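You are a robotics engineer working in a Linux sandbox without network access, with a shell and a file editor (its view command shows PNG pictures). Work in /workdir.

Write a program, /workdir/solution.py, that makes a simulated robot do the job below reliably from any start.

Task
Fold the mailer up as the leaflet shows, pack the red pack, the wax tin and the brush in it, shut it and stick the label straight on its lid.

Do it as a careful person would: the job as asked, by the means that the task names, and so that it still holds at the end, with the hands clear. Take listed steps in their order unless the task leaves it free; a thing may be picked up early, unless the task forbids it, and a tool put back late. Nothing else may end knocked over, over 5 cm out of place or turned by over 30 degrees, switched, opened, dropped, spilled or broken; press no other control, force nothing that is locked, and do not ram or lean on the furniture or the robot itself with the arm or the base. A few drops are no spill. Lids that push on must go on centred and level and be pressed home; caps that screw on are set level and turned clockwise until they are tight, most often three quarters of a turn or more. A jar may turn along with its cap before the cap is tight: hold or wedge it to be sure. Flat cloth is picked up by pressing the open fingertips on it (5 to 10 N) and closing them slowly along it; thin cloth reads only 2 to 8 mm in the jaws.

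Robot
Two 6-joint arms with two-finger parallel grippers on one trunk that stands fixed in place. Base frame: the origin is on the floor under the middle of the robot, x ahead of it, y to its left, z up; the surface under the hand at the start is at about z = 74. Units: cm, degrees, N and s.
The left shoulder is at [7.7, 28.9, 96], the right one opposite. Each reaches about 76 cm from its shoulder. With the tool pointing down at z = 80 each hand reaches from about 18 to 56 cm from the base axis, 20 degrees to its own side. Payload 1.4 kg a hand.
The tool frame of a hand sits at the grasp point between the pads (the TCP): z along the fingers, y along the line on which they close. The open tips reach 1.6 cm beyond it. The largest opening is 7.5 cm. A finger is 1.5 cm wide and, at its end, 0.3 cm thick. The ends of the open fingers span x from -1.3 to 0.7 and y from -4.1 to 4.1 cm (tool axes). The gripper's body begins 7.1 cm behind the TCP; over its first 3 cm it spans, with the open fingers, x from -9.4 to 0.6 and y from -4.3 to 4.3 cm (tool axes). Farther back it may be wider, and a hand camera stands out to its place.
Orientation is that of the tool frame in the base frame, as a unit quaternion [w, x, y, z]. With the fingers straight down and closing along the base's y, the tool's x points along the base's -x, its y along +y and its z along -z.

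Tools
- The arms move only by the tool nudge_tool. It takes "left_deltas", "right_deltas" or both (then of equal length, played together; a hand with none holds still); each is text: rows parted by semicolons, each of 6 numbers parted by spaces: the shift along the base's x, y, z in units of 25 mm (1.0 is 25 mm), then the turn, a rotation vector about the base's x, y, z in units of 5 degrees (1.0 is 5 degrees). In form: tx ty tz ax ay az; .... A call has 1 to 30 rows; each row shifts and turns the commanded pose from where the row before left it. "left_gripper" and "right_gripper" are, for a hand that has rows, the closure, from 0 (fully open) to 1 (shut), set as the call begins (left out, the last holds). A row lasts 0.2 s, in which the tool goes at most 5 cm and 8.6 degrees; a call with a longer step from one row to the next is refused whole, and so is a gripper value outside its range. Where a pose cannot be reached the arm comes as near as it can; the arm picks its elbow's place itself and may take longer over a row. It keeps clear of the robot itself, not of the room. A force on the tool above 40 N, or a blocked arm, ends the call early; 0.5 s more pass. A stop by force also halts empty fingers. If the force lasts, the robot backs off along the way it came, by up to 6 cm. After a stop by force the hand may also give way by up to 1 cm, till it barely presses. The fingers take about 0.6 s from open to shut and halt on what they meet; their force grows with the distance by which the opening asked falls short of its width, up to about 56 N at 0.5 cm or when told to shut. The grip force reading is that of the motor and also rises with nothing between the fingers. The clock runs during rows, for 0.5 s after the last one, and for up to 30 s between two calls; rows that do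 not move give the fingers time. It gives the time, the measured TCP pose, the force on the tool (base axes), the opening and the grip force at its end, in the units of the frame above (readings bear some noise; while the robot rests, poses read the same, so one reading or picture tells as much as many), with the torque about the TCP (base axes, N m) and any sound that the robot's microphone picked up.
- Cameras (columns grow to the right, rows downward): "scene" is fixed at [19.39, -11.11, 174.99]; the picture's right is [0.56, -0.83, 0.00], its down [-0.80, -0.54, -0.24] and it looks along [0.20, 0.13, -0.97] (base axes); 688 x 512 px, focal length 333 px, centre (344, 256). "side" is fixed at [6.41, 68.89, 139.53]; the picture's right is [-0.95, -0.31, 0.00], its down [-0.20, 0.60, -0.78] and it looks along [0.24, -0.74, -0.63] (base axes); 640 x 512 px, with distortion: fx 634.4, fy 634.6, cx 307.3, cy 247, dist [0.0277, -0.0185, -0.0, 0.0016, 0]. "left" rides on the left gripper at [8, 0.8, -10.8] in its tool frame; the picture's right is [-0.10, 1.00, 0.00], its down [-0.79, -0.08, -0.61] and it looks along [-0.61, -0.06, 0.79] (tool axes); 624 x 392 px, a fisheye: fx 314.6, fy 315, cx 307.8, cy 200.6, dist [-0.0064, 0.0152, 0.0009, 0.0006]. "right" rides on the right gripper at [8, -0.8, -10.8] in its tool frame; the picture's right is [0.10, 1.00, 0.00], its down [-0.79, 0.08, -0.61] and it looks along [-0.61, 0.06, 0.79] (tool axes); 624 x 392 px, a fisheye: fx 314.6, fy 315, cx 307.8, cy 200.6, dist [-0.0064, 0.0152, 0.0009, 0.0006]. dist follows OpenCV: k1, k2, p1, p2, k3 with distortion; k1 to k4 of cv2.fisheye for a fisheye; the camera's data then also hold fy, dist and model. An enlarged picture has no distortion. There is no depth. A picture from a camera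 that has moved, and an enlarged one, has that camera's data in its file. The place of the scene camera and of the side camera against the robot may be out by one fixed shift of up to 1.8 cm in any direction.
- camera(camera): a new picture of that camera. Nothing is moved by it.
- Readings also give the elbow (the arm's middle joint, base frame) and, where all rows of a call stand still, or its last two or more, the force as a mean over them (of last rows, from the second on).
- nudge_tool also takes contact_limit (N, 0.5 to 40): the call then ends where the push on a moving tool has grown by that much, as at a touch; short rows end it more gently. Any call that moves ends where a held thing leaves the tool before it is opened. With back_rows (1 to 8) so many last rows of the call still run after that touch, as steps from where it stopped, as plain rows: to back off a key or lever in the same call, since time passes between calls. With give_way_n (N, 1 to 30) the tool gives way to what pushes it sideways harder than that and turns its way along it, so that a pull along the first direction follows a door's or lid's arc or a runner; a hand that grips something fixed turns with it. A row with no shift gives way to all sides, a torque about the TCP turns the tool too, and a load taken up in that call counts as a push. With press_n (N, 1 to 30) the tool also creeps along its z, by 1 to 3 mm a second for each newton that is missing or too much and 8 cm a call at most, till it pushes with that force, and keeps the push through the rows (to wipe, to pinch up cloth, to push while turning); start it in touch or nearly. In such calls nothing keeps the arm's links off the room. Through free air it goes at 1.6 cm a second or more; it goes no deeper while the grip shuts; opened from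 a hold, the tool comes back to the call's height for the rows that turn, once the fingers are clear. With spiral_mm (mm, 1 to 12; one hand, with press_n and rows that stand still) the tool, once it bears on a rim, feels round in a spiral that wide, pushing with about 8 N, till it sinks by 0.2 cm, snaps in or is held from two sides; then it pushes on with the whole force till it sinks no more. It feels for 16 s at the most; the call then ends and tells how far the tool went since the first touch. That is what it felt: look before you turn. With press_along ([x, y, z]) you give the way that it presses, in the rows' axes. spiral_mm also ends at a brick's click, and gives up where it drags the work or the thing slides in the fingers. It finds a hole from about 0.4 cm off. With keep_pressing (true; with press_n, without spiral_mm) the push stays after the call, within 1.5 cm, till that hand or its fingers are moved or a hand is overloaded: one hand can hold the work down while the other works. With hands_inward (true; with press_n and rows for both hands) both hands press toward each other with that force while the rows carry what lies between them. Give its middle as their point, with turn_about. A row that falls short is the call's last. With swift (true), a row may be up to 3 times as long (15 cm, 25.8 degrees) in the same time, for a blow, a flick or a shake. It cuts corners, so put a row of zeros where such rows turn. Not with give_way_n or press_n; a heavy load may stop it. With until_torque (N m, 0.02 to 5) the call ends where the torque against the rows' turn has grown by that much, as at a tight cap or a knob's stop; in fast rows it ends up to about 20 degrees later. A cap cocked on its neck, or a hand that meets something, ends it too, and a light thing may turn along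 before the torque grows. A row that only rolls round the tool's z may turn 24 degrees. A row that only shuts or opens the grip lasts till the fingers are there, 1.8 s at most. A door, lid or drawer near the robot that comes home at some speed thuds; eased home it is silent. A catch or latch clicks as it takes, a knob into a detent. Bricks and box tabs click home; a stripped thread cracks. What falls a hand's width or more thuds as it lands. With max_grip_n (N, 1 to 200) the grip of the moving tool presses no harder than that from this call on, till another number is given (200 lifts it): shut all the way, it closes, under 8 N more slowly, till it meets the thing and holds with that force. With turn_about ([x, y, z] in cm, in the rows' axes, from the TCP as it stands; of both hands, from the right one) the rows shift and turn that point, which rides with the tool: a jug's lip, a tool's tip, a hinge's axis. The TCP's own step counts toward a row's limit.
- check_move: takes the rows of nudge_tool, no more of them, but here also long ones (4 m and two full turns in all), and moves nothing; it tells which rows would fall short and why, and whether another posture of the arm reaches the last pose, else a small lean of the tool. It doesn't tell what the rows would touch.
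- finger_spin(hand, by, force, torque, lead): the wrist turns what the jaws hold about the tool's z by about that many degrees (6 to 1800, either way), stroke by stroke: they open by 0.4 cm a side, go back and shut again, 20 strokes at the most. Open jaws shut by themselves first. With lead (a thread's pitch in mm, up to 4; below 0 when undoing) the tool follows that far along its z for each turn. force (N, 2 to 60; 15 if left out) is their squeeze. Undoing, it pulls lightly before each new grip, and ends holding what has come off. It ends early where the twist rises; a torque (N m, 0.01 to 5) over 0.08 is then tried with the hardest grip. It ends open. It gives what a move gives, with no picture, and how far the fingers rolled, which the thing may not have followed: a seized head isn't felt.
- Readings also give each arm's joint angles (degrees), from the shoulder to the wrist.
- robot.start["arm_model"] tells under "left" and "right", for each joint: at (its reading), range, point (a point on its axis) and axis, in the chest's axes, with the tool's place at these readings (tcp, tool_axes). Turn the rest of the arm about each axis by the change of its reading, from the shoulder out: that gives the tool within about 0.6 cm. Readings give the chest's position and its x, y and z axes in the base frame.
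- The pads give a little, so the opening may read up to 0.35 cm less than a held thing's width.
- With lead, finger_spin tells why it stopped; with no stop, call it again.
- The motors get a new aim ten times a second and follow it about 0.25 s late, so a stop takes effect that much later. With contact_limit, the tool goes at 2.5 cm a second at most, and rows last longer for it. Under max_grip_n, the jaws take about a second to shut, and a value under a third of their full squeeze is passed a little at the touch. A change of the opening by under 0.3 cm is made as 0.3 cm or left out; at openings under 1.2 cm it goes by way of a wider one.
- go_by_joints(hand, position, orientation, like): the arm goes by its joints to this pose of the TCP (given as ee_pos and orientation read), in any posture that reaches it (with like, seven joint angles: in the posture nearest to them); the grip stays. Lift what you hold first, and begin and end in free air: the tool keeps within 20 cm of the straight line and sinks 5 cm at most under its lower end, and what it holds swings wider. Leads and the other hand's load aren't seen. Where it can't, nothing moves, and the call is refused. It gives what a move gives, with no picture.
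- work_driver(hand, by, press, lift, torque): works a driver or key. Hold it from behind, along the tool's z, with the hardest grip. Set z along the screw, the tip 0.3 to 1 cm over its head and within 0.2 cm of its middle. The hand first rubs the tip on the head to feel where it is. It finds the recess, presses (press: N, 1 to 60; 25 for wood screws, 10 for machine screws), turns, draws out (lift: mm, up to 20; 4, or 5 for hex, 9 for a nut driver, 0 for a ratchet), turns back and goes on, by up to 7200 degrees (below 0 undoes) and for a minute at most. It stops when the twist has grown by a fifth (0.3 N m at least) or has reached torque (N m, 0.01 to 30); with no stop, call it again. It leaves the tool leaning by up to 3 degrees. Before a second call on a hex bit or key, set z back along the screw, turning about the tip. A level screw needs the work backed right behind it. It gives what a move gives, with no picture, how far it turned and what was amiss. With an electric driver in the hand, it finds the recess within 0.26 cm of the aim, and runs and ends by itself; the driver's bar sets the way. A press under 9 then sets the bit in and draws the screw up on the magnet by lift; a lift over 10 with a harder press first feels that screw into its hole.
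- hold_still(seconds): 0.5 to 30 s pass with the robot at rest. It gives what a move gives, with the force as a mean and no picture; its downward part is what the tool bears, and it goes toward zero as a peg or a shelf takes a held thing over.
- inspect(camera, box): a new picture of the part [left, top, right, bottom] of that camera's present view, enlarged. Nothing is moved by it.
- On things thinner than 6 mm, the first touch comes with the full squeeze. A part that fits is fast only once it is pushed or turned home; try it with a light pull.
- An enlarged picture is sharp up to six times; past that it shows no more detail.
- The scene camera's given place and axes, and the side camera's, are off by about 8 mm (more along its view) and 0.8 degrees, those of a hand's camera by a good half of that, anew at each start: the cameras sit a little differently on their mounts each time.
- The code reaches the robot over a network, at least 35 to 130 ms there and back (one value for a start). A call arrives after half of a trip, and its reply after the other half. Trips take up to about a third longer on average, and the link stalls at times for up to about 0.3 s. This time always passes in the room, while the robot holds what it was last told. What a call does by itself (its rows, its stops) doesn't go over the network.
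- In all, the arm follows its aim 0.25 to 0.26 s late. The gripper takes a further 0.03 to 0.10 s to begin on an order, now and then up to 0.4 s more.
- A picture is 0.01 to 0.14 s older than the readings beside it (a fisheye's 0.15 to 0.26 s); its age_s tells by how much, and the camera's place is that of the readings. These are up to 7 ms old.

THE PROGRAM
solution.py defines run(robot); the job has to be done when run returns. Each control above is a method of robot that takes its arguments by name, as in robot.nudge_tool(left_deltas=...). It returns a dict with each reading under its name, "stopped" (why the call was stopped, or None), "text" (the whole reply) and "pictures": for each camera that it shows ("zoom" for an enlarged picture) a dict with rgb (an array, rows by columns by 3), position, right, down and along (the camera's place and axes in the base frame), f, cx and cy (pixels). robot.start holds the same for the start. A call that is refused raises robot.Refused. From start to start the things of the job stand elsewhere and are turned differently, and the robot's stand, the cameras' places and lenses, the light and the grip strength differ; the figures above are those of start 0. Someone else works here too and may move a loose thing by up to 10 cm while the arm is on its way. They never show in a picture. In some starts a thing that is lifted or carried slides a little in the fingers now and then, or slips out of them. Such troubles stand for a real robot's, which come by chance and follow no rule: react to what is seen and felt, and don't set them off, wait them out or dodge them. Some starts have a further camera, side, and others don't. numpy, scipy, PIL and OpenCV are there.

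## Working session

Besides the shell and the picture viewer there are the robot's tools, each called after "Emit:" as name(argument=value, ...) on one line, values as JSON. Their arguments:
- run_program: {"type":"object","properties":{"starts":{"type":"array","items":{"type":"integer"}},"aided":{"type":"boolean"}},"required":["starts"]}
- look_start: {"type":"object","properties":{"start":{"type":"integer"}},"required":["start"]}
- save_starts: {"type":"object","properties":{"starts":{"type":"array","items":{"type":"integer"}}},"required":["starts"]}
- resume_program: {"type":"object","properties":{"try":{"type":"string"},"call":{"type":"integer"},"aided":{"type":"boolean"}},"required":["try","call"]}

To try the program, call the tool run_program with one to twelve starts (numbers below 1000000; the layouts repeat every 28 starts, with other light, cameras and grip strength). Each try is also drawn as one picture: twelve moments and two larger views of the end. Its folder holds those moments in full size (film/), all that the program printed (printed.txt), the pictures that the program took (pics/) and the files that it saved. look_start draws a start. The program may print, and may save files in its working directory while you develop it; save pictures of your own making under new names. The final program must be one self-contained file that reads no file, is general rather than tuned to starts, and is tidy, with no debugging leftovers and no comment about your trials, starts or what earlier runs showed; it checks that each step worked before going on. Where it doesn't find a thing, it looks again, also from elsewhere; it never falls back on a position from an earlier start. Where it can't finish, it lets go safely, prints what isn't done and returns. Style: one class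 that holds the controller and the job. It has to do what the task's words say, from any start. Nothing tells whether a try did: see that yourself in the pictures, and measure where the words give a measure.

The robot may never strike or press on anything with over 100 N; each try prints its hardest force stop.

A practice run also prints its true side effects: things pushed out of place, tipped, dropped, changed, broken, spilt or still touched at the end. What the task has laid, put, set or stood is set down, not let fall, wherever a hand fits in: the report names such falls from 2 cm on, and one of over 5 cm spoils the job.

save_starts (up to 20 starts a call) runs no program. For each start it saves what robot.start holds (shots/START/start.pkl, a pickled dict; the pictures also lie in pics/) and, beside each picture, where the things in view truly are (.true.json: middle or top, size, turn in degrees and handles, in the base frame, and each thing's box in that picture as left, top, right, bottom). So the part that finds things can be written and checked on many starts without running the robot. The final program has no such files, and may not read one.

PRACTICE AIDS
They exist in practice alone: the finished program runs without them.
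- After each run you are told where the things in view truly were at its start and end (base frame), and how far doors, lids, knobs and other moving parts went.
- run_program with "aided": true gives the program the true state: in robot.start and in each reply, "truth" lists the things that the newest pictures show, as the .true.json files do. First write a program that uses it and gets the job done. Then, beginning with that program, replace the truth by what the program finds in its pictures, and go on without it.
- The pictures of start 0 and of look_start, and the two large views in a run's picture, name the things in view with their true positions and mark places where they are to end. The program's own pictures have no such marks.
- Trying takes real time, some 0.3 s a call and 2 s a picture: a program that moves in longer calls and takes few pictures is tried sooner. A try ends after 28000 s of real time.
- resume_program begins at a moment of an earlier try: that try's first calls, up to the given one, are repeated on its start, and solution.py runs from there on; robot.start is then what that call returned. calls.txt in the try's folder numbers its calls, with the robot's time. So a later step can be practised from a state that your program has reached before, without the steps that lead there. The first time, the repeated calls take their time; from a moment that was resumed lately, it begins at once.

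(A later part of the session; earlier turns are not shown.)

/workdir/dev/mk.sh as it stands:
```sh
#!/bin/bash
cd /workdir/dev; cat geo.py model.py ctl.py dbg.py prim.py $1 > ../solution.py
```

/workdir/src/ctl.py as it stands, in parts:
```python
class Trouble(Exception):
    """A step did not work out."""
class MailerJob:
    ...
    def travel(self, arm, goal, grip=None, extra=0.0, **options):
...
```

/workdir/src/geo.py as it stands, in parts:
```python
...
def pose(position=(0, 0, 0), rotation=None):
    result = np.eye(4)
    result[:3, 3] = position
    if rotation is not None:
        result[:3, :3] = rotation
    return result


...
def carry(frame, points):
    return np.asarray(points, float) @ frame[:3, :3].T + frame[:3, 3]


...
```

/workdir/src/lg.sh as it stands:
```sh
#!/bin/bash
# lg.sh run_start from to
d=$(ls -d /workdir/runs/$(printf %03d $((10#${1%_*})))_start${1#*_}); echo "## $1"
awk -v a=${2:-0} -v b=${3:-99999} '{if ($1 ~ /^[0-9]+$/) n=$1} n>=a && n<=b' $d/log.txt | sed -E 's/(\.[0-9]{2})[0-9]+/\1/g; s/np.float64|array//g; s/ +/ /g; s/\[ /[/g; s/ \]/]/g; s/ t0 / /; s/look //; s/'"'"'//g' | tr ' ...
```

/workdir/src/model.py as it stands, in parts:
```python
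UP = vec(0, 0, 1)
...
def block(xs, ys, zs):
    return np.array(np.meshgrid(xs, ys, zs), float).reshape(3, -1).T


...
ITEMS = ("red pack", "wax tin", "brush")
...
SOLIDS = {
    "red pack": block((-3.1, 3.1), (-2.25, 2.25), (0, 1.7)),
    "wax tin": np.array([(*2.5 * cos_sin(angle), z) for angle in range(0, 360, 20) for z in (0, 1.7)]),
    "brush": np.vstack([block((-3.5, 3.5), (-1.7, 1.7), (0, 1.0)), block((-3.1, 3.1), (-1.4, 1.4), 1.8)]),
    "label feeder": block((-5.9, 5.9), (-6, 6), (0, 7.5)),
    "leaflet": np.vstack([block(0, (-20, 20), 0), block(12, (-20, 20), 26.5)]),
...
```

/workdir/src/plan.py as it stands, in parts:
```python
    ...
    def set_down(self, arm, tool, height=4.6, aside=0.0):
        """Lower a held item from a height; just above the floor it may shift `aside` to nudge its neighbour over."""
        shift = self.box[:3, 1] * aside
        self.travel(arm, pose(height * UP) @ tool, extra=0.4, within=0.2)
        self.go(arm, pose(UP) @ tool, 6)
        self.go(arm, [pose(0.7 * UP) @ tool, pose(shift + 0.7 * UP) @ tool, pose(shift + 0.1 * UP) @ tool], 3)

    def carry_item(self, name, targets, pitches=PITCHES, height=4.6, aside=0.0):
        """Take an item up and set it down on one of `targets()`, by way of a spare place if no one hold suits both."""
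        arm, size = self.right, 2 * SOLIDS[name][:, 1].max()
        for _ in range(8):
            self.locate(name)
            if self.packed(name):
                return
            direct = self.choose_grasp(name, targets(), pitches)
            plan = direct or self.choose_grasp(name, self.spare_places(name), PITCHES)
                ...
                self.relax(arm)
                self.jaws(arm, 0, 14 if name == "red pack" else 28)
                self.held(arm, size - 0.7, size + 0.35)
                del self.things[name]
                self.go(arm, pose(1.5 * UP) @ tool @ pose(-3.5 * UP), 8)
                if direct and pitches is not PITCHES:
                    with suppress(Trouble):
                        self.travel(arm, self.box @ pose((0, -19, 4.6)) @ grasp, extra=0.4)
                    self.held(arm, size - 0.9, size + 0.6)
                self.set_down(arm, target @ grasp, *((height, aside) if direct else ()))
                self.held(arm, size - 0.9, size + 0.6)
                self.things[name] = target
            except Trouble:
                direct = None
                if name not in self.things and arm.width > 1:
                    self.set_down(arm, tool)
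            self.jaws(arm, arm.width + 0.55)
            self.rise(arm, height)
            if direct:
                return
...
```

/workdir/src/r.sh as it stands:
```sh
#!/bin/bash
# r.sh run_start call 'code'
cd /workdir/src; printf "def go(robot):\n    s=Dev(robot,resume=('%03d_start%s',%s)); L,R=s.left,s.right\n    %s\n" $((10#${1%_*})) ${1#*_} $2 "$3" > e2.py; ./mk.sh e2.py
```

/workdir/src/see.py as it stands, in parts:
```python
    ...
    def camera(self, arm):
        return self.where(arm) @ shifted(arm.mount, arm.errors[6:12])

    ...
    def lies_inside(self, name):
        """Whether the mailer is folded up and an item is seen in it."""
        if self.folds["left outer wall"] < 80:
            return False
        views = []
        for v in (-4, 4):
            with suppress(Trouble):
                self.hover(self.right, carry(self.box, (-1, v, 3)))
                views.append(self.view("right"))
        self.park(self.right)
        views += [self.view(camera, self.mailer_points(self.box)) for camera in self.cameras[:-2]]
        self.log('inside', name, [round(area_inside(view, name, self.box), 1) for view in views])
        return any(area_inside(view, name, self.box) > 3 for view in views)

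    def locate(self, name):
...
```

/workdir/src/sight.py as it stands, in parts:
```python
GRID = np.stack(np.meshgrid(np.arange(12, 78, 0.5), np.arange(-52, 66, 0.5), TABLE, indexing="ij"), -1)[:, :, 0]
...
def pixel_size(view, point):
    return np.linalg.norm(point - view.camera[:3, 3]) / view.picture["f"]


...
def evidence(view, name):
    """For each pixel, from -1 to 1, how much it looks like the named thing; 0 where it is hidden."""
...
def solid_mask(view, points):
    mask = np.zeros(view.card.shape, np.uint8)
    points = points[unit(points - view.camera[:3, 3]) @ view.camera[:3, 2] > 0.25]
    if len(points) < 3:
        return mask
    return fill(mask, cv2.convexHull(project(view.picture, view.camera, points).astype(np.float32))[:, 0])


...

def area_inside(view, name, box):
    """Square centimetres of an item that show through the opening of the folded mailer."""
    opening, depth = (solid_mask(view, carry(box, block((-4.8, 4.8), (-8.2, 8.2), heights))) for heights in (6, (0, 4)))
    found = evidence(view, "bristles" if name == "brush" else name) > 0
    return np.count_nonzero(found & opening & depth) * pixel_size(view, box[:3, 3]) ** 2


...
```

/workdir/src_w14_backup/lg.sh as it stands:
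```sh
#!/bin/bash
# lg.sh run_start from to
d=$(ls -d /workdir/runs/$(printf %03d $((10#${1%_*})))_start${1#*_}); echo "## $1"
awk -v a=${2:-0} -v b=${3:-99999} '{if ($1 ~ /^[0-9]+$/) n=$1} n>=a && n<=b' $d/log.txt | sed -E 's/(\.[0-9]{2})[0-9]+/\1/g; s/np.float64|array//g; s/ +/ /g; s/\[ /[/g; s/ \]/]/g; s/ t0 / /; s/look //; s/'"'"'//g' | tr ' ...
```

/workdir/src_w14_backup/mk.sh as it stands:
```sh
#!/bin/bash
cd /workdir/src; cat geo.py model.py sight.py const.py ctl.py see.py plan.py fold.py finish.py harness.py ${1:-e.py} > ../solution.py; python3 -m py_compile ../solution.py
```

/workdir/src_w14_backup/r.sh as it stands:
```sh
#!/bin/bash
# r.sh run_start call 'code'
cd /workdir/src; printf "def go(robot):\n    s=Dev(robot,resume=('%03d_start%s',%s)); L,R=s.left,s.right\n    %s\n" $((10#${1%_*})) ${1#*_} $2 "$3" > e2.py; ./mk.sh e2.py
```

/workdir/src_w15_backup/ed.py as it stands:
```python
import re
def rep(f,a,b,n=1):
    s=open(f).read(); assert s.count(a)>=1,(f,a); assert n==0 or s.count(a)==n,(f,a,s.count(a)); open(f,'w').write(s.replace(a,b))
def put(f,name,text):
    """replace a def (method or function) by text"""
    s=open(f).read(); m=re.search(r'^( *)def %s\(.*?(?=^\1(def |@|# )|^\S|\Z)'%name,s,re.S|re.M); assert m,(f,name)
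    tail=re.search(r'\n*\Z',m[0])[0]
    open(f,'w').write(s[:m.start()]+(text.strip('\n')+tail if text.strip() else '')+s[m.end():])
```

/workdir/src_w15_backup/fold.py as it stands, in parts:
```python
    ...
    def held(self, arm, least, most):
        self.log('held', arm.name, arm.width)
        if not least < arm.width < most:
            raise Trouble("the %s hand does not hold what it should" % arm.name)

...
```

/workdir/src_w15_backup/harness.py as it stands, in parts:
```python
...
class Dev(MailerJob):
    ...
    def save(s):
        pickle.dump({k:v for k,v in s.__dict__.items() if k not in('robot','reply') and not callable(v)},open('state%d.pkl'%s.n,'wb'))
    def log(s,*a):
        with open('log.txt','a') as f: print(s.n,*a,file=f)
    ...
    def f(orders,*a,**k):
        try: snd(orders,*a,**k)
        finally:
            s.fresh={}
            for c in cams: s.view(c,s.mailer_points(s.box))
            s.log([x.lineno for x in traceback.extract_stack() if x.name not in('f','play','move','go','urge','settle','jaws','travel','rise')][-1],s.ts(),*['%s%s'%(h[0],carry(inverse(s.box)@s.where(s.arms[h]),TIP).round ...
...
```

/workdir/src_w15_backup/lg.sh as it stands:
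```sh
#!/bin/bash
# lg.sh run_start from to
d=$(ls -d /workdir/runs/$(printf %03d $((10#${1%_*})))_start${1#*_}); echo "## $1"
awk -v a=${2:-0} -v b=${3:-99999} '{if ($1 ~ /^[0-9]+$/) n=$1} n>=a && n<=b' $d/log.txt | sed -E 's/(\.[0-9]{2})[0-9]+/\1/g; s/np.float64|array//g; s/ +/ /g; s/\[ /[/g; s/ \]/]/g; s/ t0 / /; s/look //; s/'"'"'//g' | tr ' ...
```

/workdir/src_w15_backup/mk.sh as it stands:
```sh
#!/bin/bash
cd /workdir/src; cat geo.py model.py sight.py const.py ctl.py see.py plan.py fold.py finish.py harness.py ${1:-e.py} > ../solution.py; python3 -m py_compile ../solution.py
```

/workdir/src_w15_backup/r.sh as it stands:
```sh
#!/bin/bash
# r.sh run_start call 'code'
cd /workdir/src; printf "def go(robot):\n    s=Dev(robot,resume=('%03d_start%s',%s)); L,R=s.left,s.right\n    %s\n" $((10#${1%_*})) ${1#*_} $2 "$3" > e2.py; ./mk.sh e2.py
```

```bash
cd /workdir/src; ./lg.sh 144_220 320 900
```

```text
## 144_220
320 [41.8 3.6 -2.6] FW=17|347 [39.6 2.1 1.4] FW=44| Trouble no clear way for the left arm to [40. 22. 93.] travel|359 [39.6 2.1 1.4] |379 [40.3 1.3 5.4] FW=68 LFE=-6 RFE=-6|402 [40.6 1. 7.4] FW=87 LFE=-10 RFE=-10| Trouble no clear way for the left arm to [28. 13. 85.] travel|414 [40.6 1. 7.4] |418 held right 0.22|423 held left 0.55|432 [41.5 1.1 6.4] LFE=98|436 held left 0.24|441 held right 0.51|450 [42.4 1.2 7.4] RFE=97|456 [42.3 1.2 7.4] |459 level -0.90|459 held left 0.22|465 [41.9 1.2 8.4] BW=46 LBE=87 s0.84|469 level 41.0|469 held right 0.22|476 [41.3 0.9 8.4] t1 BW=83 RBE=88|476 miss 88 0|480 held left 0.22|487 [41.2 0.9 8.4] LBE=90 LFE=90 s0.83|487 redo 5.01|498 [41. 0.9 8.4] BW=39|504 [41. 0.9 8.4] |507 level 47.70|507 held left 0.22|513 [40.5 1. 9.4] BW=64 LBE=87|517 level 50.0|517 held right 0.22|524 [41.1 1.4 1.4] BW=90 RBE=80 BW?82/90|524 miss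 90.5 0|528 held left 0.22|535 [41.3 1.4 1.4] LBE=90 s0.80|554 held right 0.73|555 squeezed 0.31|562 held right 0.59| Trouble the right hand does not hold what it should seat_tabs|569 [41.3 0.9 2.4] RFE=92 ROW=4 RWT=31 s0.80|588 held right 0.79|589 squeezed 0.31|596 held right 0.73|597 squeezed 0.31|604 held right 0.64|605 squeezed 0.26|616 [41.7 0.8 3.4] LBE=88 LFE=87 RFE=89 s0.81|634 held right 0.81|635 squeezed 0.31|642 held right 0.7|643 squeezed 0.31|650 held right 0.66|651 squeezed 0.26|662 [41.7 0.7 3.4] FW=92|681 held right 0.77|682 squeezed 0.31|689 held right 0.68|690 squeezed 0.31|697 held right 0.66|698 squeezed 0.26|709 [41.8 0.6 3.4] RFE=91| Trouble the right side is not locked fold_right_side|720 [41.7 0.6 3.4] BW=44 FW=87 RIW?15/-0 RWT?12/32|728 there red pack 0.91 [-0.2 -0.1]|730 table [-0.2 0. -0.4]|733 held right 4.4|738 held right 4.4|746 [41.6 0.5 2.4] ROW=-0 RWT?12/32|749 level 43.72|749 held left 0.22|755 [41.3 0.6 3.4] BW=65 ROW=4 s0.83 RIW?15/-0 RWT?12/32|759 level 50.0|759 held right 0.22|766 [41.4 0.6 0.4] BW=87 RBE=85 s0.83 RWT?13/32 RIW?15/-0|766 miss 88 0|770 held left 0.22|777 [41.5 0.6 0.4] LBE=90 LFE=91 s0.81|796 held right 0.73|797 squeezed 0.33|804 held right 0.7|805 squeezed 0.33|812 held right 0.7|813 squeezed 0.29|824 [41.4 0.1 -1.6] s0.79|843 held right 0.77|844 squeezed 0.33|851 held right 0.75|852 squeezed 0.31|859 held right 0.7|860 squeezed 0.26|871 [41.6 0. -0.6] RFE=89 ROW=9 s0.80|893 held right 3.56| Trouble the right hand does not hold what it should seat_tabs|900 [41.9 0.3 1.4] LFE=89 RBE=89 RFE=86 ROW=58 RWT=34 s0.80 RIW?50/1|
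```

```bash
cd /workdir; python3 - <<'E'
import glob
d='runs/142_start220/'
pics=sorted(f.split('/')[-1] for f in glob.glob(d+'pics/*.png') if '/000' not in f)
calls=[l.split() for l in open(d+'calls.txt')]
i=0
for c in calls:
    p=''
    if c[-1] in('camera','inspect'): p=pics[i]; i+=1
    if 232<int(c[0])<275: print(*c,p,end='; ')
E
cat > solution.py <<'E'
def run(robot):
    for r in (robot.start, robot.camera(camera="scene"), robot.camera(camera="right"), robot.camera(camera="left")):
        print([(t["name"], t["centre"], t.get("yaw")) for t in r.get("truth") or [] if t["name"] in ("red pack", "wax tin", "brush")])
    print(robot.start["right_ee_pos"], robot.start["right_gripper_width"])
E
```

```text
233 435.9 s nudge_tool ; 234 437.9 s nudge_tool ; 235 439.9 s nudge_tool ; 236 441.3 s nudge_tool ; 237 443.4 s nudge_tool ; 238 444.9 s nudge_tool ; 239 446.9 s nudge_tool ; 240 448.3 s nudge_tool ; 241 449.5 s nudge_tool ; 242 450.9 s nudge_tool ; 243 452.1 s nudge_tool ; 244 453.6 s nudge_tool ; 245 455.8 s nudge_tool ; 246 455.9 s inspect 285_zoom.png; 247 456.0 s camera 286_left.png; 248 456.1 s camera 287_right.png; 249 457.5 s go_by_joints ; 250 459.3 s nudge_tool ; 251 460.1 s go_by_joints ; 252 462.0 s nudge_tool ; 253 464.0 s nudge_tool ; 254 465.6 s nudge_tool ; 255 467.0 s nudge_tool ; 256 468.2 s nudge_tool ; 257 469.6 s nudge_tool ; 258 471.0 s nudge_tool ; 259 472.6 s nudge_tool ; 260 474.9 s nudge_tool ; 261 475.0 s inspect 301_zoom.png; 262 475.1 s camera 302_left.png; 263 475.2 s camera 303_right.png; 264 476.4 s go_by_joints ; 265 478.6 s nudge_tool ; 266 479.4 s go_by_joints ; 267 482.3 s nudge_tool ; 268 483.5 s nudge_tool ; 269 484.9 s nudge_tool ; 270 486.5 s nudge_tool ; 271 488.1 s nudge_tool ; 272 489.7 s nudge_tool ; 273 491.4 s nudge_tool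 ; 274 493.8 s nudge_tool ; 
```

```bash
cd /workdir; sed -n 208,235p runs/142_start220/calls.txt | tr '\n' ';'
```

```text
208 389.2 s nudge_tool;209 390.4 s nudge_tool;210 391.6 s nudge_tool;211 391.7 s camera;212 395.4 s nudge_tool;213 395.4 s camera;214 400.7 s nudge_tool;215 401.9 s nudge_tool;216 403.1 s nudge_tool;217 404.3 s nudge_tool;218 404.4 s camera;219 405.9 s nudge_tool;220 407.3 s nudge_tool;221 408.1 s go_by_joints;222 410.9 s nudge_tool;223 412.7 s nudge_tool;224 414.5 s nudge_tool;225 419.7 s nudge_tool;226 420.9 s nudge_tool;227 422.5 s nudge_tool;228 424.3 s nudge_tool;229 426.1 s nudge_tool;230 427.8 s nudge_tool;231 428.6 s go_by_joints;232 430.6 s nudge_tool;233 435.9 s nudge_tool;234 437.9 s nudge_tool;235 439.9 s nudge_tool;
```

Emit:
resume_program(try="142_start220", call=225, aided=true)

```text
start 220: the program ran to its end; ended at 420 s after 3 calls; force stops 0; side effects: so brush is still touched; picture: runs/145_start220/film.png
truly, at the start (base frame, cm): mailer middle [29.9, 1.1, 74.1], turned -86.0 degrees; red pack middle [40.4, -26.3, 74.8], turned 82.0 degrees; mailer inside top [30.3, 1.1, 74.3], turned -86.0 degrees; wax tin middle [48.4, -21.0, 74.8], turned -97.0 degrees; brush middle [62.2, -14.6, 74.9], turned 41.0 degrees; label middle [48.5, 38.0, 81.5], turned -58.0 degrees; mailer left outer wall middle [29.0, 14.0, 74.1], turned to -0.0 degrees (shut 90.0, open 0.0); mailer left wall top middle [28.8, 17.5, 74.1], turned to 0.0 degrees (shut 90.0, open 0.0); mailer right inner wall middle [31.3, -18.8, 74.1], turned to 0.0 degrees (shut 90.0, open 0.0); mailer left back ear middle [37.7, 13.6, 74.1], turned to 0.0 degrees (shut 90.0, open 0.0); mailer left inner wall middle [28.5, 20.9,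 74.1], turned to 0.0 degrees (shut 90.0, open 0.0); mailer right wall top middle [31.1, -15.4, 74.1], turned to 0.0 degrees (shut 90.0, open 0.0); mailer left front ear middle [20.5, 12.4, 74.1], turned to -0.0 degrees (shut 90.0, open 0.0); mailer right outer wall middle [30.8, -11.9, 74.1], turned to -0.0 degrees (shut 90.0, open 0.0); mailer right back ear middle [39.4, -10.3, 74.1], turned to 0.0 degrees (shut 90.0, open 0.0); mailer back wall middle [38.7, 1.7, 74.1], turned to -0.0 degrees (shut 90.0, open 0.0)
truly, at the end (base frame, cm): mailer middle [33.5, -0.6, 74.2], turned -87.0 degrees; red pack middle [60.2, -42.2, 74.8], turned 83.0 degrees; mailer inside top [33.9, -0.6, 74.3], turned -87.0 degrees; wax tin middle [53.5, -46.2, 74.8], turned -140.0 degrees; brush middle [62.7, -42.6, 79.6], turned 78.0 degrees; label middle [48.5, 38.0, 81.5], turned -58.0 degrees; mailer left back ear middle [41.6, 9.2, 76.7], turned to 93.2 degrees (shut 90.0, open 0.0); mailer left outer wall middle [32.7, 12.4, 74.2], turned to 0.1 degrees (shut 90.0, open 0.0); mailer left wall top middle [32.5, 15.9, 74.2], turned to 0.3 degrees (shut 90.0, open 0.0); mailer left inner wall middle [32.3, 19.3, 74.2], turned to -0.0 degrees (shut 90.0, open 0.0); mailer left front ear middle [24.1, 10.9, 74.2], turned to 0.1 degrees (shut 90.0, open 0.0); mailer back wall middle [42.3, -0.1, 74.2], turned to -0.0 degrees (shut 90.0, open 0.0); mailer front wall middle [24.7, -1.1, 74.2], turned to 0.0 degrees (shut 90.0, open 0.0); mailer left lid wing middle [50.3, 11.4, 74.2], turned to 0.1 degrees (shut 90.0, open 0.0); mailer lid middle [50.9, 0.4, 74.1], turned to 0.0 degrees (shut 90.0, open 0.0); mailer right back ear middle [42.7, -9.4, 76.7], turned to 92.8 degrees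 (shut 90.0, open 0.0)
truly, parts that move: mailer left outer wall turns from 90 (shut) to 0 (open) degrees: -0 at the start, -0 to 0.2 on the way, 0.1 at the end; mailer left wall top turns from 90 (shut) to 0 (open) degrees: 0 at the start, 0 to 0.3 on the way, 0.3 at the end; mailer right inner wall turns from 90 (shut) to 0 (open) degrees: 0 at the start, 0 to 0 on the way, -0 at the end; mailer left back ear turns from 90 (shut) to 0 (open) degrees: 0 at the start, 0 to 169.7 on the way, 93.2 at the end; mailer left inner wall turns from 90 (shut) to 0 (open) degrees: 0 at the start, 0 to 0 on the way, -0 at the end; mailer right wall top turns from 90 (shut) to 0 (open) degrees: 0 at the start, 0 to 0.2 on the way, 0.2 at the end; mailer left front ear turns from 90 (shut) to 0 (open) degrees: -0 at the start, -0 to 0.1 on the way, 0.1 at the end; mailer right outer wall turns from 90 (shut) to 0 (open) degrees: -0 at the start, -0 to 0.1 on the way, -0 at the end
[('red pack', [60.2, -42.2, 74.8], 83.0), ('wax tin', [53.5, -46.2, 74.8], -140.0), ('brush', [62.7, -42.7, 79.6], 78.0)]
[('red pack', [60.2, -42.2, 74.8], 83.0), ('wax tin', [53.5, -46.2, 74.8], -140.0), ('brush', [62.7, -42.7, 79.6], 78.0)]
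[('red pack', [60.2, -42.2, 74.8], 83.0), ('wax tin', [53.5, -46.2, 74.8], -140.0), ('brush', [62.7, -42.7, 79.6], 78.0)]
[('red pack', [60.2, -42.2, 74.8], 83.0), ('wax tin', [53.5, -46.2, 74.8], -140.0), ('brush', [62.7, -42.6, 79.6], 78.0)]
[62.34, -43.26, 82.13] 3.32
```

Emit:
resume_program(try="142_start220", call=224, aided=true)

```text
start 220: the program ran to its end; ended at 415 s after 3 calls; force stops 0; side effects: so brush is still touched; picture: runs/146_start220/film.png
truly, at the start (base frame, cm): mailer middle [29.9, 1.1, 74.1], turned -86.0 degrees; red pack middle [40.4, -26.3, 74.8], turned 82.0 degrees; mailer inside top [30.3, 1.1, 74.3], turned -86.0 degrees; wax tin middle [48.4, -21.0, 74.8], turned -97.0 degrees; brush middle [62.2, -14.6, 74.9], turned 41.0 degrees; label middle [48.5, 38.0, 81.5], turned -58.0 degrees; mailer left outer wall middle [29.0, 14.0, 74.1], turned to -0.0 degrees (shut 90.0, open 0.0); mailer left wall top middle [28.8, 17.5, 74.1], turned to 0.0 degrees (shut 90.0, open 0.0); mailer right inner wall middle [31.3, -18.8, 74.1], turned to 0.0 degrees (shut 90.0, open 0.0); mailer left back ear middle [37.7, 13.6, 74.1], turned to 0.0 degrees (shut 90.0, open 0.0); mailer left inner wall middle [28.5, 20.9, 74.1], turned to 0.0 degrees (shut 90.0, open 0.0); mailer right wall top middle [31.1, -15.4, 74.1], turned to 0.0 degrees (shut 90.0, open 0.0); mailer left front ear middle [20.5, 12.4, 74.1], turned to -0.0 degrees (shut 90.0, open 0.0); mailer right outer wall middle [30.8, -11.9, 74.1], turned to -0.0 degrees (shut 90.0, open 0.0); mailer right back ear middle [39.4, -10.3, 74.1], turned to 0.0 degrees (shut 90.0, open 0.0); mailer back wall middle [38.7, 1.7, 74.1], turned to -0.0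 degrees (shut 90.0, open 0.0)
truly, at the end (base frame, cm): mailer middle [33.5, -0.6, 74.2], turned -87.0 degrees; red pack middle [60.2, -42.2, 74.8], turned 83.0 degrees; mailer inside top [33.9, -0.6, 74.3], turned -87.0 degrees; wax tin middle [53.5, -46.2, 74.8], turned -140.0 degrees; brush middle [60.5, -13.6, 78.8], turned 48.0 degrees; label middle [48.5, 38.0, 81.5], turned -58.0 degrees; mailer right lid wing middle [51.6, -10.6, 74.2], turned to 0.1 degrees (shut 90.0, open 0.0); mailer left back ear middle [41.6, 9.2, 76.7], turned to 93.2 degrees (shut 90.0, open 0.0); mailer left outer wall middle [32.7, 12.4, 74.2], turned to 0.1 degrees (shut 90.0, open 0.0); mailer left wall top middle [32.5, 15.9, 74.2], turned to 0.3 degrees (shut 90.0, open 0.0); mailer tuck flap middle [59.2, 0.9, 74.2], turned to -0.0 degrees (shut 90.0, open 0.0); mailer left inner wall middle [32.3, 19.3, 74.2], turned to -0.0 degrees (shut 90.0, open 0.0); mailer left front ear middle [24.1, 10.9, 74.2], turned to 0.1 degrees (shut 90.0, open 0.0); mailer lid middle [50.9, 0.4, 74.1], turned to 0.0 degrees (shut 90.0, open 0.0); mailer back wall middle [42.3, -0.1, 74.2], turned to -0.0 degrees (shut 90.0, open 0.0); mailer right back ear middle [42.7, -9.4, 76.7], turned to 92.8 degrees (shut 90.0, open 0.0)
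truly, parts that move: mailer left outer wall turns from 90 (shut) to 0 (open) degrees: -0 at the start, -0 to 0.2 on the way, 0.1 at the end; mailer left wall top turns from 90 (shut) to 0 (open) degrees: 0 at the start, 0 to 0.3 on the way, 0.3 at the end; mailer right inner wall turns from 90 (shut) to 0 (open) degrees: 0 at the start, 0 to 0 on the way, -0 at the end; mailer left back ear turns from 90 (shut) to 0 (open) degrees: 0 at the start, 0 to 169.7 on the way, 93.2 at the end; mailer left inner wall turns from 90 (shut) to 0 (open) degrees: 0 at the start, 0 to 0 on the way, -0 at the end; mailer right wall top turns from 90 (shut) to 0 (open) degrees: 0 at the start, 0 to 0.2 on the way, 0.2 at the end; mailer left front ear turns from 90 (shut) to 0 (open) degrees: -0 at the start, -0 to 0.1 on the way, 0.1 at the end; mailer right outer wall turns from 90 (shut) to 0 (open) degrees: -0 at the start, -0 to 0.1 on the way, -0 at the end
[('red pack', [60.2, -42.2, 74.8], 83.0), ('wax tin', [53.5, -46.2, 74.8], -140.0), ('brush', [60.5, -13.5, 78.8], 48.0)]
[('red pack', [60.2, -42.2, 74.8], 83.0), ('wax tin', [53.5, -46.2, 74.8], -140.0), ('brush', [60.5, -13.5, 78.8], 48.0)]
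[('red pack', [60.2, -42.2, 74.8], 83.0), ('wax tin', [53.5, -46.2, 74.8], -140.0), ('brush', [60.5, -13.6, 78.8], 48.0)]
[('red pack', [60.2, -42.2, 74.8], 83.0), ('wax tin', [53.5, -46.2, 74.8], -140.0), ('brush', [60.5, -13.6, 78.8], 48.0)]
[61.11, -11.32, 80.93] 3.32
```

```bash
cd /workdir; ls runs/145_start220/pics/*.png | tail -4; python3 - <<'E'
from PIL import Image
import glob
fs=sorted(glob.glob('/workdir/runs/145_start220/pics/*.png'))[-3:-1]+sorted(glob.glob('/workdir/runs/146_start220/pics/*.png'))[-3:-1]
W=Image.new('RGB',(688*2,512*2))
for i,f in enumerate(fs): W.paste(Image.open(f),(688*(i%2),512*(i//2)))
W.save('/workdir/tmp/a.png')
E
```

```text
runs/145_start220/pics/265_scene.png
runs/145_start220/pics/266_right.png
runs/145_start220/pics/267_left.png
```

View /workdir/tmp/a.png

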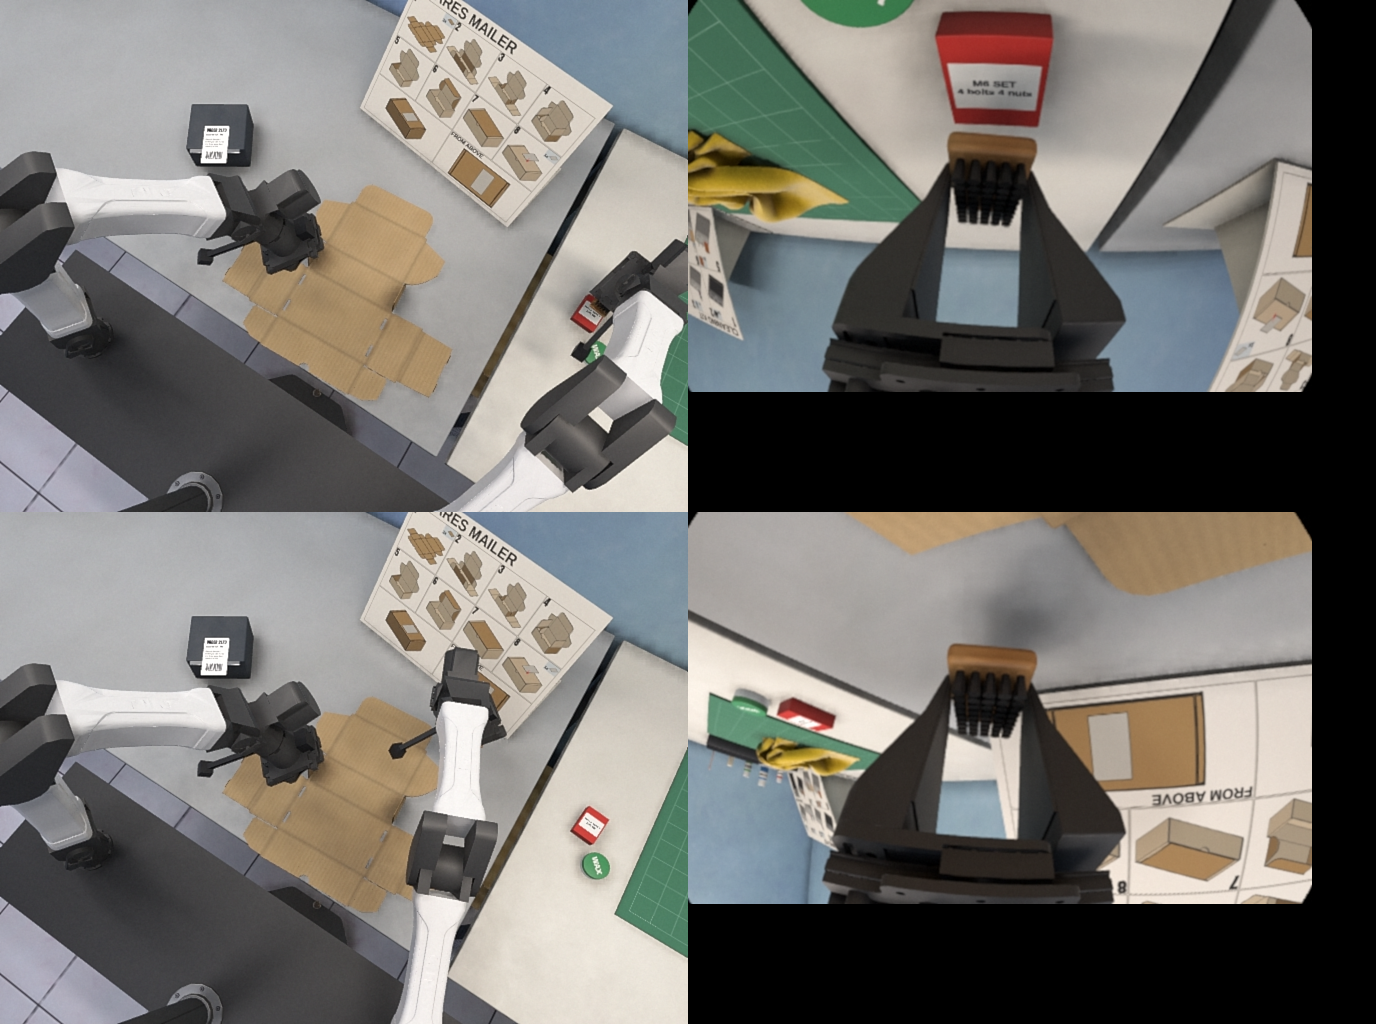

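```bash
cd /workdir/src; cat > p_.py <<'E'
from ed import *
put('sight.py','area_inside','''
def area_of(view, name, *clouds):
    """Square centimetres of an item that show within the outlines of all the clouds of points."""
    found = evidence(view, "bristles" if name == "brush" else name) > 0
    within = np.all([solid_mask(view, points) for points in clouds], axis=0)
    return np.count_nonzero(found & within) * pixel_size(view, clouds[0].mean(0)) ** 2
''')
rep('see.py','''        self.log('inside', name, [round(area_inside(view, name, self.box), 1) for view in views])
        return any(area_inside(view, name, self.box) > 3 for view in views)
''','''        inside, opening = (carry(self.box, block((-4.8, 4.8), (-8.2, 8.2), heights)) for heights in ((0, 4), 6))
        self.log('inside', name, [round(area_of(view, name, inside, opening), 1) for view in views])
        return any(area_of(view, name, inside, opening) > 3 for view in views)
''')
rep('plan.py','''    def carry_item(self,''','''    def check_free(self, name, target, grasp):
        """Hold an item over its spare place, and see that no other has come to lie there."""
        self.travel(self.right, pose(4.6 * UP) @ target @ grasp, extra=0.4)
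        view = self.view("right")
        self.log('free', name, [round(area_of(view, other, carry(target, SOLIDS[name])), 1) for other in ITEMS if other != name])
        if any(area_of(view, other, carry(target, SOLIDS[name])) > 2 for other in ITEMS if other != name):
            self.bare &= np.linalg.norm(GRID - target[:3, 3], axis=-1) > 2
            raise Trouble("the place for the %s is taken" % name)

    def carry_item(self,''')
rep('plan.py','''                    self.held(arm, size - 0.9, size + 0.6)
                self.set_down(arm, target''','''                    self.held(arm, size - 0.9, size + 0.6)
                else:
                    self.check_free(name, target, grasp)
                self.set_down(arm, target''')
E
python3 p_.py; ls ../runs/144_start220/state*.pkl | sed 's/.*state//; s/.pkl//' | sort -n | tr '\n' ' '; ./lg.sh 144_220 190 290
```

```text
63 89 124 138 156 178 192 260 281 301 320 347 359 379 402 414 432 450 456 465 476 487 498 504 513 524 535 569 616 662 709 720 746 755 766 777 824 871 900 930 937 952 984 991 995 1018 1039 1056 1061 1080 1085 1103 1109 1121 1125 1140 1160 1163 1183 1204 1229 ## 144_220
192 [32.4 -0.7 2.4] RBE=93|207 there wax tin 0.73 [-0.1 -0.1]|209 table [-0.3 -0.1 -0.3]|212 held right 4.91|219 held right 4.91|229 there brush 0.64 [0.8 0.6]|231 table [-0.3 0.2 -0.2]|234 held right 3.3|240 held right 3.3|255 slid [40. 4.3 0.]|260 [38.6 2.4 -3.6] |276 slid [40. 3.57 0.]|281 [41.2 3.7 -2.6] |289 touch -0.75 -0.37 0.14|
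```

```bash
cd /workdir/src; ./r.sh 144_220 192 'Dev.MAXTR=9; real=s.spare_places; n=[0]
    def fake(name,*a):
        n[0]+=1; o="red pack" if name=="wax tin" else "wax tin"
        if n[0]%2:
            p=place_of(s.things[o]); s.things[o]=on_table(*p+(-8,-6,0)); return [on_table(p[0]+3,p[1]+1,-10)]
        return real(name,*a)
    for name in ("wax tin","brush"): s.carry_item(name,partial(fake,name))
    s.park(R); s.view("scene"); print({k:place_of(v) for k,v in s.things.items()})'
```

```text
(no output)
```

Emit:
resume_program(try="144_start220", call=192, aided=true)

```text
start 220: the program ran to its end; ended at 579 s after 118 calls; force stops 0; side effects: none; picture: runs/147_start220/film.png
truly, at the start (base frame, cm): mailer middle [29.9, 1.1, 74.1], turned -86.0 degrees; red pack middle [40.4, -26.3, 74.8], turned 82.0 degrees; mailer inside top [30.3, 1.1, 74.3], turned -86.0 degrees; wax tin middle [48.4, -21.0, 74.8], turned -97.0 degrees; brush middle [62.2, -14.6, 74.9], turned 41.0 degrees; label middle [48.5, 38.0, 81.5], turned -58.0 degrees; mailer left outer wall middle [29.0, 14.0, 74.1], turned to -0.0 degrees (shut 90.0, open 0.0); mailer left wall top middle [28.8, 17.5, 74.1], turned to 0.0 degrees (shut 90.0, open 0.0); mailer right inner wall middle [31.3, -18.8, 74.1], turned to 0.0 degrees (shut 90.0, open 0.0); mailer left back ear middle [37.7, 13.6, 74.1], turned to 0.0 degrees (shut 90.0, open 0.0); mailer left inner wall middle [28.5, 20.9, 74.1], turned to 0.0 degrees (shut 90.0, open 0.0); mailer right wall top middle [31.1, -15.4, 74.1], turned to 0.0 degrees (shut 90.0, open 0.0); mailer left front ear middle [20.5, 12.4, 74.1], turned to -0.0 degrees (shut 90.0, open 0.0); mailer right outer wall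 middle [30.8, -11.9, 74.1], turned to -0.0 degrees (shut 90.0, open 0.0); mailer right back ear middle [39.4, -10.3, 74.1], turned to 0.0 degrees (shut 90.0, open 0.0); mailer back wall middle [38.7, 1.7, 74.1], turned to -0.0 degrees (shut 90.0, open 0.0)
truly, at the end (base frame, cm): mailer middle [33.6, -0.7, 74.2], turned -87.0 degrees; red pack middle [53.3, -36.4, 74.8], turned 83.0 degrees; mailer inside top [34.0, -0.7, 74.3], turned -87.0 degrees; wax tin middle [51.5, -46.2, 74.8], turned -135.0 degrees; brush middle [62.7, -42.3, 74.9], turned 77.0 degrees; label middle [48.5, 38.0, 81.5], turned -58.0 degrees; mailer left back ear middle [41.7, 9.1, 76.7], turned to 93.2 degrees (shut 90.0, open 0.0); mailer left outer wall middle [32.9, 12.3, 74.2], turned to 0.1 degrees (shut 90.0, open 0.0); mailer left wall top middle [32.7, 15.7, 74.2], turned to 0.3 degrees (shut 90.0, open 0.0); mailer left inner wall middle [32.5, 19.2, 74.2], turned to -0.0 degrees (shut 90.0, open 0.0); mailer left front ear middle [24.3, 10.8, 74.2], turned to 0.1 degrees (shut 90.0, open 0.0); mailer back wall middle [42.4, -0.2, 74.1], turned to -0.0 degrees (shut 90.0, open 0.0); mailer front wall middle [24.9, -1.2, 74.2], turned to 0.0 degrees (shut 90.0, open 0.0); mailer left lid wing middle [50.4, 11.3, 74.2], turned to 0.1 degrees (shut 90.0, open 0.0); mailer lid middle [51.0, 0.3, 74.2], turned to 0.0 degrees (shut 90.0, open 0.0); mailer right back ear middle [42.8, -9.6, 76.7], turned to 93.3 degrees (shut 90.0, open 0.0)
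truly, parts that move: mailer left outer wall turns from 90 (shut) to 0 (open) degrees: -0 at the start, -0 to 0.1 on the way, 0.1 at the end; mailer left wall top turns from 90 (shut) to 0 (open) degrees: 0 at the start, 0 to 0.3 on the way, 0.3 at the end; mailer right inner wall turns from 90 (shut) to 0 (open) degrees: 0 at the start, 0 to 0 on the way, -0 at the end; mailer left back ear turns from 90 (shut) to 0 (open) degrees: 0 at the start, 0 to 169.6 on the way, 93.2 at the end; mailer left inner wall turns from 90 (shut) to 0 (open) degrees: 0 at the start, 0 to 0 on the way, -0 at the end; mailer right wall top turns from 90 (shut) to 0 (open) degrees: 0 at the start, 0 to 0.2 on the way, 0.2 at the end; mailer left front ear turns from 90 (shut) to 0 (open) degrees: -0 at the start, -0 to 0.1 on the way, 0.1 at the end; mailer right outer wall turns from 90 (shut) to 0 (open) degrees: -0 at the start, -0 to -0 on the way, -0 at the end
{'label feeder': array([51.06, 40.  , 31.25]), 'leaflet': array([ 72.73,  -0.5 , -15.  ]), 'red pack': array([ 52.44, -36.19,  -7.5 ]), 'wax tin': array([ 50.81, -46.  , -72.5 ]), 'brush': array([ 62.  , -42.  , -12.09])}
{'go_by_joints': 2.8, 'nudge_tool': 135.8, 'camera': 20.0, 'tr': 2} 17
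```

```bash
cd /workdir/src; ./lg.sh 147_220
```

```text
## 147_220
197 there wax tin 0.74 [0.2 0.]|199 table [-0.3 -0.1 -0.3]|202 held right 4.91|205 free wax tin [(7.7), (0.0)]| Trouble the place for the wax tin is taken carry_item|212 MISSED wax tin|228 MISSED red pack|234 there wax tin 0.72 [-0.1 0.1]|236 table [-0.4 -0.1 -0.3]|239 held right 4.86|242 free wax tin [(0.0), (0.0)]|246 held right 4.86|252 there brush 0.6 [0.8 -0.4]|254 table [-0.4 0.1 -0.4]|257 held right 3.34|260 free brush [(0.0), (8.3)]| Trouble the place for the brush is taken carry_item|268 MISSED brush|286 MISSED wax tin|293 there brush 0.66 [-0.6 0.]|295 table [-0.3 0.1 -0.4]|298 held right 3.32|301 free brush [(0.0), (0.0)]|306 held right 3.32|
```

```bash
cd /workdir/src; grep -c "squeezed 0.[23]" ../runs/1[34]*_start*/log.txt | grep -v ":0" | tr '\n' ' '; ./r.sh 144_220 535 'trace(s,("scene","left")); s.curl_side(R)'
```

```text
../runs/137_start55/log.txt:21 ../runs/144_start220/log.txt:16 
```

Emit:
resume_program(try="144_start220", call=535, aided=true)

```text
start 220: the program ran to its end; ended at 982 s after 26 calls; force stops 0; side effects: so mailer is still touched; so mailer left front ear is still touched; so mailer left back ear is still touched; picture: runs/148_start220/film.png
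truly, at the start (base frame, cm): mailer middle [29.9, 1.1, 74.1], turned -86.0 degrees; red pack middle [40.4, -26.3, 74.8], turned 82.0 degrees; mailer inside top [30.3, 1.1, 74.3], turned -86.0 degrees; wax tin middle [48.4, -21.0, 74.8], turned -97.0 degrees; brush middle [62.2, -14.6, 74.9], turned 41.0 degrees; label middle [48.5, 38.0, 81.5], turned -58.0 degrees; mailer left outer wall middle [29.0, 14.0, 74.1], turned to -0.0 degrees (shut 90.0, open 0.0); mailer left wall top middle [28.8, 17.5, 74.1], turned to 0.0 degrees (shut 90.0, open 0.0); mailer right inner wall middle [31.3, -18.8, 74.1], turned to 0.0 degrees (shut 90.0, open 0.0); mailer left back ear middle [37.7, 13.6, 74.1], turned to 0.0 degrees (shut 90.0, open 0.0); mailer left inner wall middle [28.5, 20.9, 74.1], turned to 0.0 degrees (shut 90.0, open 0.0); mailer right wall top middle [31.1, -15.4, 74.1], turned to 0.0 degrees (shut 90.0, open 0.0); mailer left front ear middle [20.5, 12.4, 74.1], turned to -0.0 degrees (shut 90.0, open 0.0); mailer right outer wall middle [30.8, -11.9, 74.1], turned to -0.0 degrees (shut 90.0, open 0.0); mailer right back ear middle [39.4, -10.3, 74.1], turned to 0.0 degrees (shut 90.0, open 0.0); mailer back wall middle [38.7, 1.7, 74.1], turned to -0.0 degrees (shut 90.0, open 0.0)
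truly, at the end (base frame, cm): mailer middle [42.5, 1.5, 74.2], turned -88.0 degrees; red pack middle [53.3, -36.4, 74.8], turned 83.0 degrees; mailer inside top [42.9, 1.5, 74.3], turned -88.0 degrees; wax tin middle [53.6, -46.0, 74.8], turned -127.0 degrees; brush middle [64.8, -36.5, 74.9], turned 86.0 degrees; label middle [48.5, 38.0, 81.5], turned -58.0 degrees; mailer left back ear middle [45.4, 11.1, 77.2], turned to 90.8 degrees (shut 90.0, open 0.0); mailer left outer wall middle [42.2, 14.5, 74.2], turned to 0.8 degrees (shut 90.0, open 0.0); mailer left front ear middle [38.9, 10.9, 77.3], turned to 90.9 degrees (shut 90.0, open 0.0); mailer left wall top middle [42.0, 18.0, 74.2], turned to 0.1 degrees (shut 90.0, open 0.0); mailer right inner wall middle [43.1, -17.7, 76.6], turned to -1.0 degrees (shut 90.0, open 0.0); mailer left inner wall middle [41.9, 21.4, 74.3], turned to -0.0 degrees (shut 90.0, open 0.0); mailer back wall middle [48.2, 1.7, 77.3], turned to 90.0 degrees (shut 90.0, open 0.0); mailer front wall middle [36.7, 1.4, 77.3], turned to 86.7 degrees (shut 90.0, open 0.0); mailer right wall top middle [43.0, -14.9, 74.7], turned to 30.5 degrees (shut 90.0, open 0.0); mailer left lid wing middle [48.0, 12.7, 86.0], turned to 0.1 degrees (shut 90.0, open 0.0)
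truly, parts that move: mailer left outer wall turns from 90 (shut) to 0 (open) degrees: -0 at the start, -0 to 9.2 on the way, 0.8 at the end; mailer left wall top turns from 90 (shut) to 0 (open) degrees: 0 at the start, 0 to 0.3 on the way, 0.1 at the end; mailer right inner wall turns from 90 (shut) to 0 (open) degrees: 0 at the start, -1 to 8 on the way, -1 at the end; mailer left back ear turns from 90 (shut) to 0 (open) degrees: 0 at the start, 0 to 93.2 on the way, 90.8 at the end; mailer left inner wall turns from 90 (shut) to 0 (open) degrees: 0 at the start, 0 to 0 on the way, -0 at the end; mailer right wall top turns from 90 (shut) to 0 (open) degrees: 0 at the start, 0 to 30.5 on the way, 30.5 at the end; mailer left front ear turns from 90 (shut) to 0 (open) degrees: -0 at the start, -26.3 to 172 on the way, 90.9 at the end; mailer right outer wall turns from 90 (shut) to 0 (open) degrees: -0 at the start, -0 to 15.5 on the way, 3.4 at the end
{'nudge_tool': 37.6, 'inspect': 4.9, 'camera': 7.5} 2
```

```bash
cd /workdir/src; ./lg.sh 148_220
```

```text
## 148_220
538 1677 [41.3 1.4 1.4] r[-0.7 -24.7 4.1]|541 1678 [41.3 1.4 1.4] r[-0.7 -24.7 1.2]|544 1679 [41.4 1.6 2.4] t9 LOW=9 l[2. 9.6 0.9]|547 1680 [41.5 1.7 2.4] t9 RIW=2 ROW=5 RWT=3 r[-0.6 -20.6 3.5]|550 1681 [41.6 1.6 2.4] LOW=1 RIW=8 ROW=16 RWT=9 l[2.1 9.6 0.7]|553 1682 [41.4 1.4 1.4] r[-0.8 -5.1 9.]|556 1683 [41.4 1.4 1.4] ROW=3 RWT=30 r[-1.7 -6.3 2.9]|558 curled 0.22 0.0 [41.4 1.4 1.4] |561 1685 [41.3 1.4 1.4] RIW=-1 r[-0.7 -21.2 9.3]|
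```

```bash
cd /workdir/src; ./r.sh 144_220 535 'arm=R; other, spot = L, partial(s.side_spot, arm); self=s
    hold = self.aimed(other)
    self.travel(arm, spot(24.5, 4, 42, 10), 0, max_grip_n=200)
    self.go(arm, spot(24.5, 1.2, 42, 10), within=0.25)
    self.go(other, self.box @ about(vec(0, other.side * 10, 0), (9 * arm.side, 0, 0)) @ inverse(self.box) @ hold, 3)
    self.go(arm, [spot(20.5, 1.4, 42, 10), spot(20.3, 3.5, 42, 10)], 5)
    self.go(other, hold, press=8)
    trace(s,("right","left"))
    for p in [spot(19.2,5.4,42,11),spot(18, 7.3, 42, 12), spot(16.3,8.6,40,18),spot(14.5, 9.9, 38, 25), spot(12.2,10.8,36,28),spot(10, 11.6, 35), spot(7, 10.8, 25), spot(5, 8.5, 18)]: s.go(arm,p,5,rest=0)'
```

```text
(no output)
```

Emit:
resume_program(try="144_start220", call=535, aided=true)

```text
start 220: the program ran to its end; ended at 978 s after 29 calls; force stops 0; side effects: so mailer is still touched; so mailer left front ear is still touched; so mailer left back ear is still touched; so mailer right inner is still touched; picture: runs/149_start220/film.png
truly, at the start (base frame, cm): mailer middle [29.9, 1.1, 74.1], turned -86.0 degrees; red pack middle [40.4, -26.3, 74.8], turned 82.0 degrees; mailer inside top [30.3, 1.1, 74.3], turned -86.0 degrees; wax tin middle [48.4, -21.0, 74.8], turned -97.0 degrees; brush middle [62.2, -14.6, 74.9], turned 41.0 degrees; label middle [48.5, 38.0, 81.5], turned -58.0 degrees; mailer left outer wall middle [29.0, 14.0, 74.1], turned to -0.0 degrees (shut 90.0, open 0.0); mailer left wall top middle [28.8, 17.5, 74.1], turned to 0.0 degrees (shut 90.0, open 0.0); mailer right inner wall middle [31.3, -18.8, 74.1], turned to 0.0 degrees (shut 90.0, open 0.0); mailer left back ear middle [37.7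, 13.6, 74.1], turned to 0.0 degrees (shut 90.0, open 0.0); mailer left inner wall middle [28.5, 20.9, 74.1], turned to 0.0 degrees (shut 90.0, open 0.0); mailer right wall top middle [31.1, -15.4, 74.1], turned to 0.0 degrees (shut 90.0, open 0.0); mailer left front ear middle [20.5, 12.4, 74.1], turned to -0.0 degrees (shut 90.0, open 0.0); mailer right outer wall middle [30.8, -11.9, 74.1], turned to -0.0 degrees (shut 90.0, open 0.0); mailer right back ear middle [39.4, -10.3, 74.1], turned to 0.0 degrees (shut 90.0, open 0.0); mailer back wall middle [38.7, 1.7, 74.1], turned to -0.0 degrees (shut 90.0, open 0.0)
truly, at the end (base frame, cm): mailer middle [42.6, 1.7, 74.1], turned -88.0 degrees; red pack middle [53.3, -36.4, 74.8], turned 83.0 degrees; mailer inside top [43.0, 1.7, 74.3], turned -88.0 degrees; wax tin middle [53.6, -46.0, 74.8], turned -127.0 degrees; brush middle [64.8, -36.5, 74.9], turned 86.0 degrees; label middle [48.5, 38.0, 81.5], turned -58.0 degrees; mailer left back ear middle [45.4, 11.3, 77.2], turned to 90.6 degrees (shut 90.0, open 0.0); mailer right inner wall middle [42.9, -4.8, 82.2], turned to 13.2 degrees (shut 90.0, open 0.0); mailer left outer wall middle [42.1, 14.7, 74.2], turned to 0.8 degrees (shut 90.0, open 0.0); mailer left front ear middle [38.9, 11.0, 77.3], turned to 90.4 degrees (shut 90.0, open 0.0); mailer right wall top middle [43.0, -7.8, 80.7], turned to 50.6 degrees (shut 90.0, open 0.0); mailer left wall top middle [41.9, 18.2, 74.2], turned to 0.1 degrees (shut 90.0, open 0.0); mailer right front ear middle [39.7, -7.6, 77.3], turned to 97.3 degrees (shut 90.0, open 0.0); mailer right outer wall middle [43.0, -8.1, 77.3], turned to 90.4 degrees (shut 90.0, open 0.0); mailer right lid wing middle [49.0,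 -9.1, 86.0], turned to -1.4 degrees (shut 90.0, open 0.0); mailer lid middle [48.4, 1.9, 85.9], turned to -1.5 degrees (shut 90.0, open 0.0)
truly, parts that move: mailer left outer wall turns from 90 (shut) to 0 (open) degrees: -0 at the start, -0 to 9 on the way, 0.8 at the end; mailer left wall top turns from 90 (shut) to 0 (open) degrees: 0 at the start, 0 to 0.1 on the way, 0.1 at the end; mailer right inner wall turns from 90 (shut) to 0 (open) degrees: 0 at the start, 0 to 13.6 on the way, 13.2 at the end; mailer left back ear turns from 90 (shut) to 0 (open) degrees: 0 at the start, 0 to 90.6 on the way, 90.6 at the end; mailer left inner wall turns from 90 (shut) to 0 (open) degrees: 0 at the start, 0 to 0 on the way, -0 at the end; mailer right wall top turns from 90 (shut) to 0 (open) degrees: 0 at the start, 0 to 50.6 on the way, 50.6 at the end; mailer left front ear turns from 90 (shut) to 0 (open) degrees: -0 at the start, -0 to 90.4 on the way, 90.4 at the end; mailer right outer wall turns from 90 (shut) to 0 (open) degrees: -0 at the start, -0 to 90.4 on the way, 90.4 at the end
{'nudge_tool': 36.6, 'camera': 12.0} 1
```

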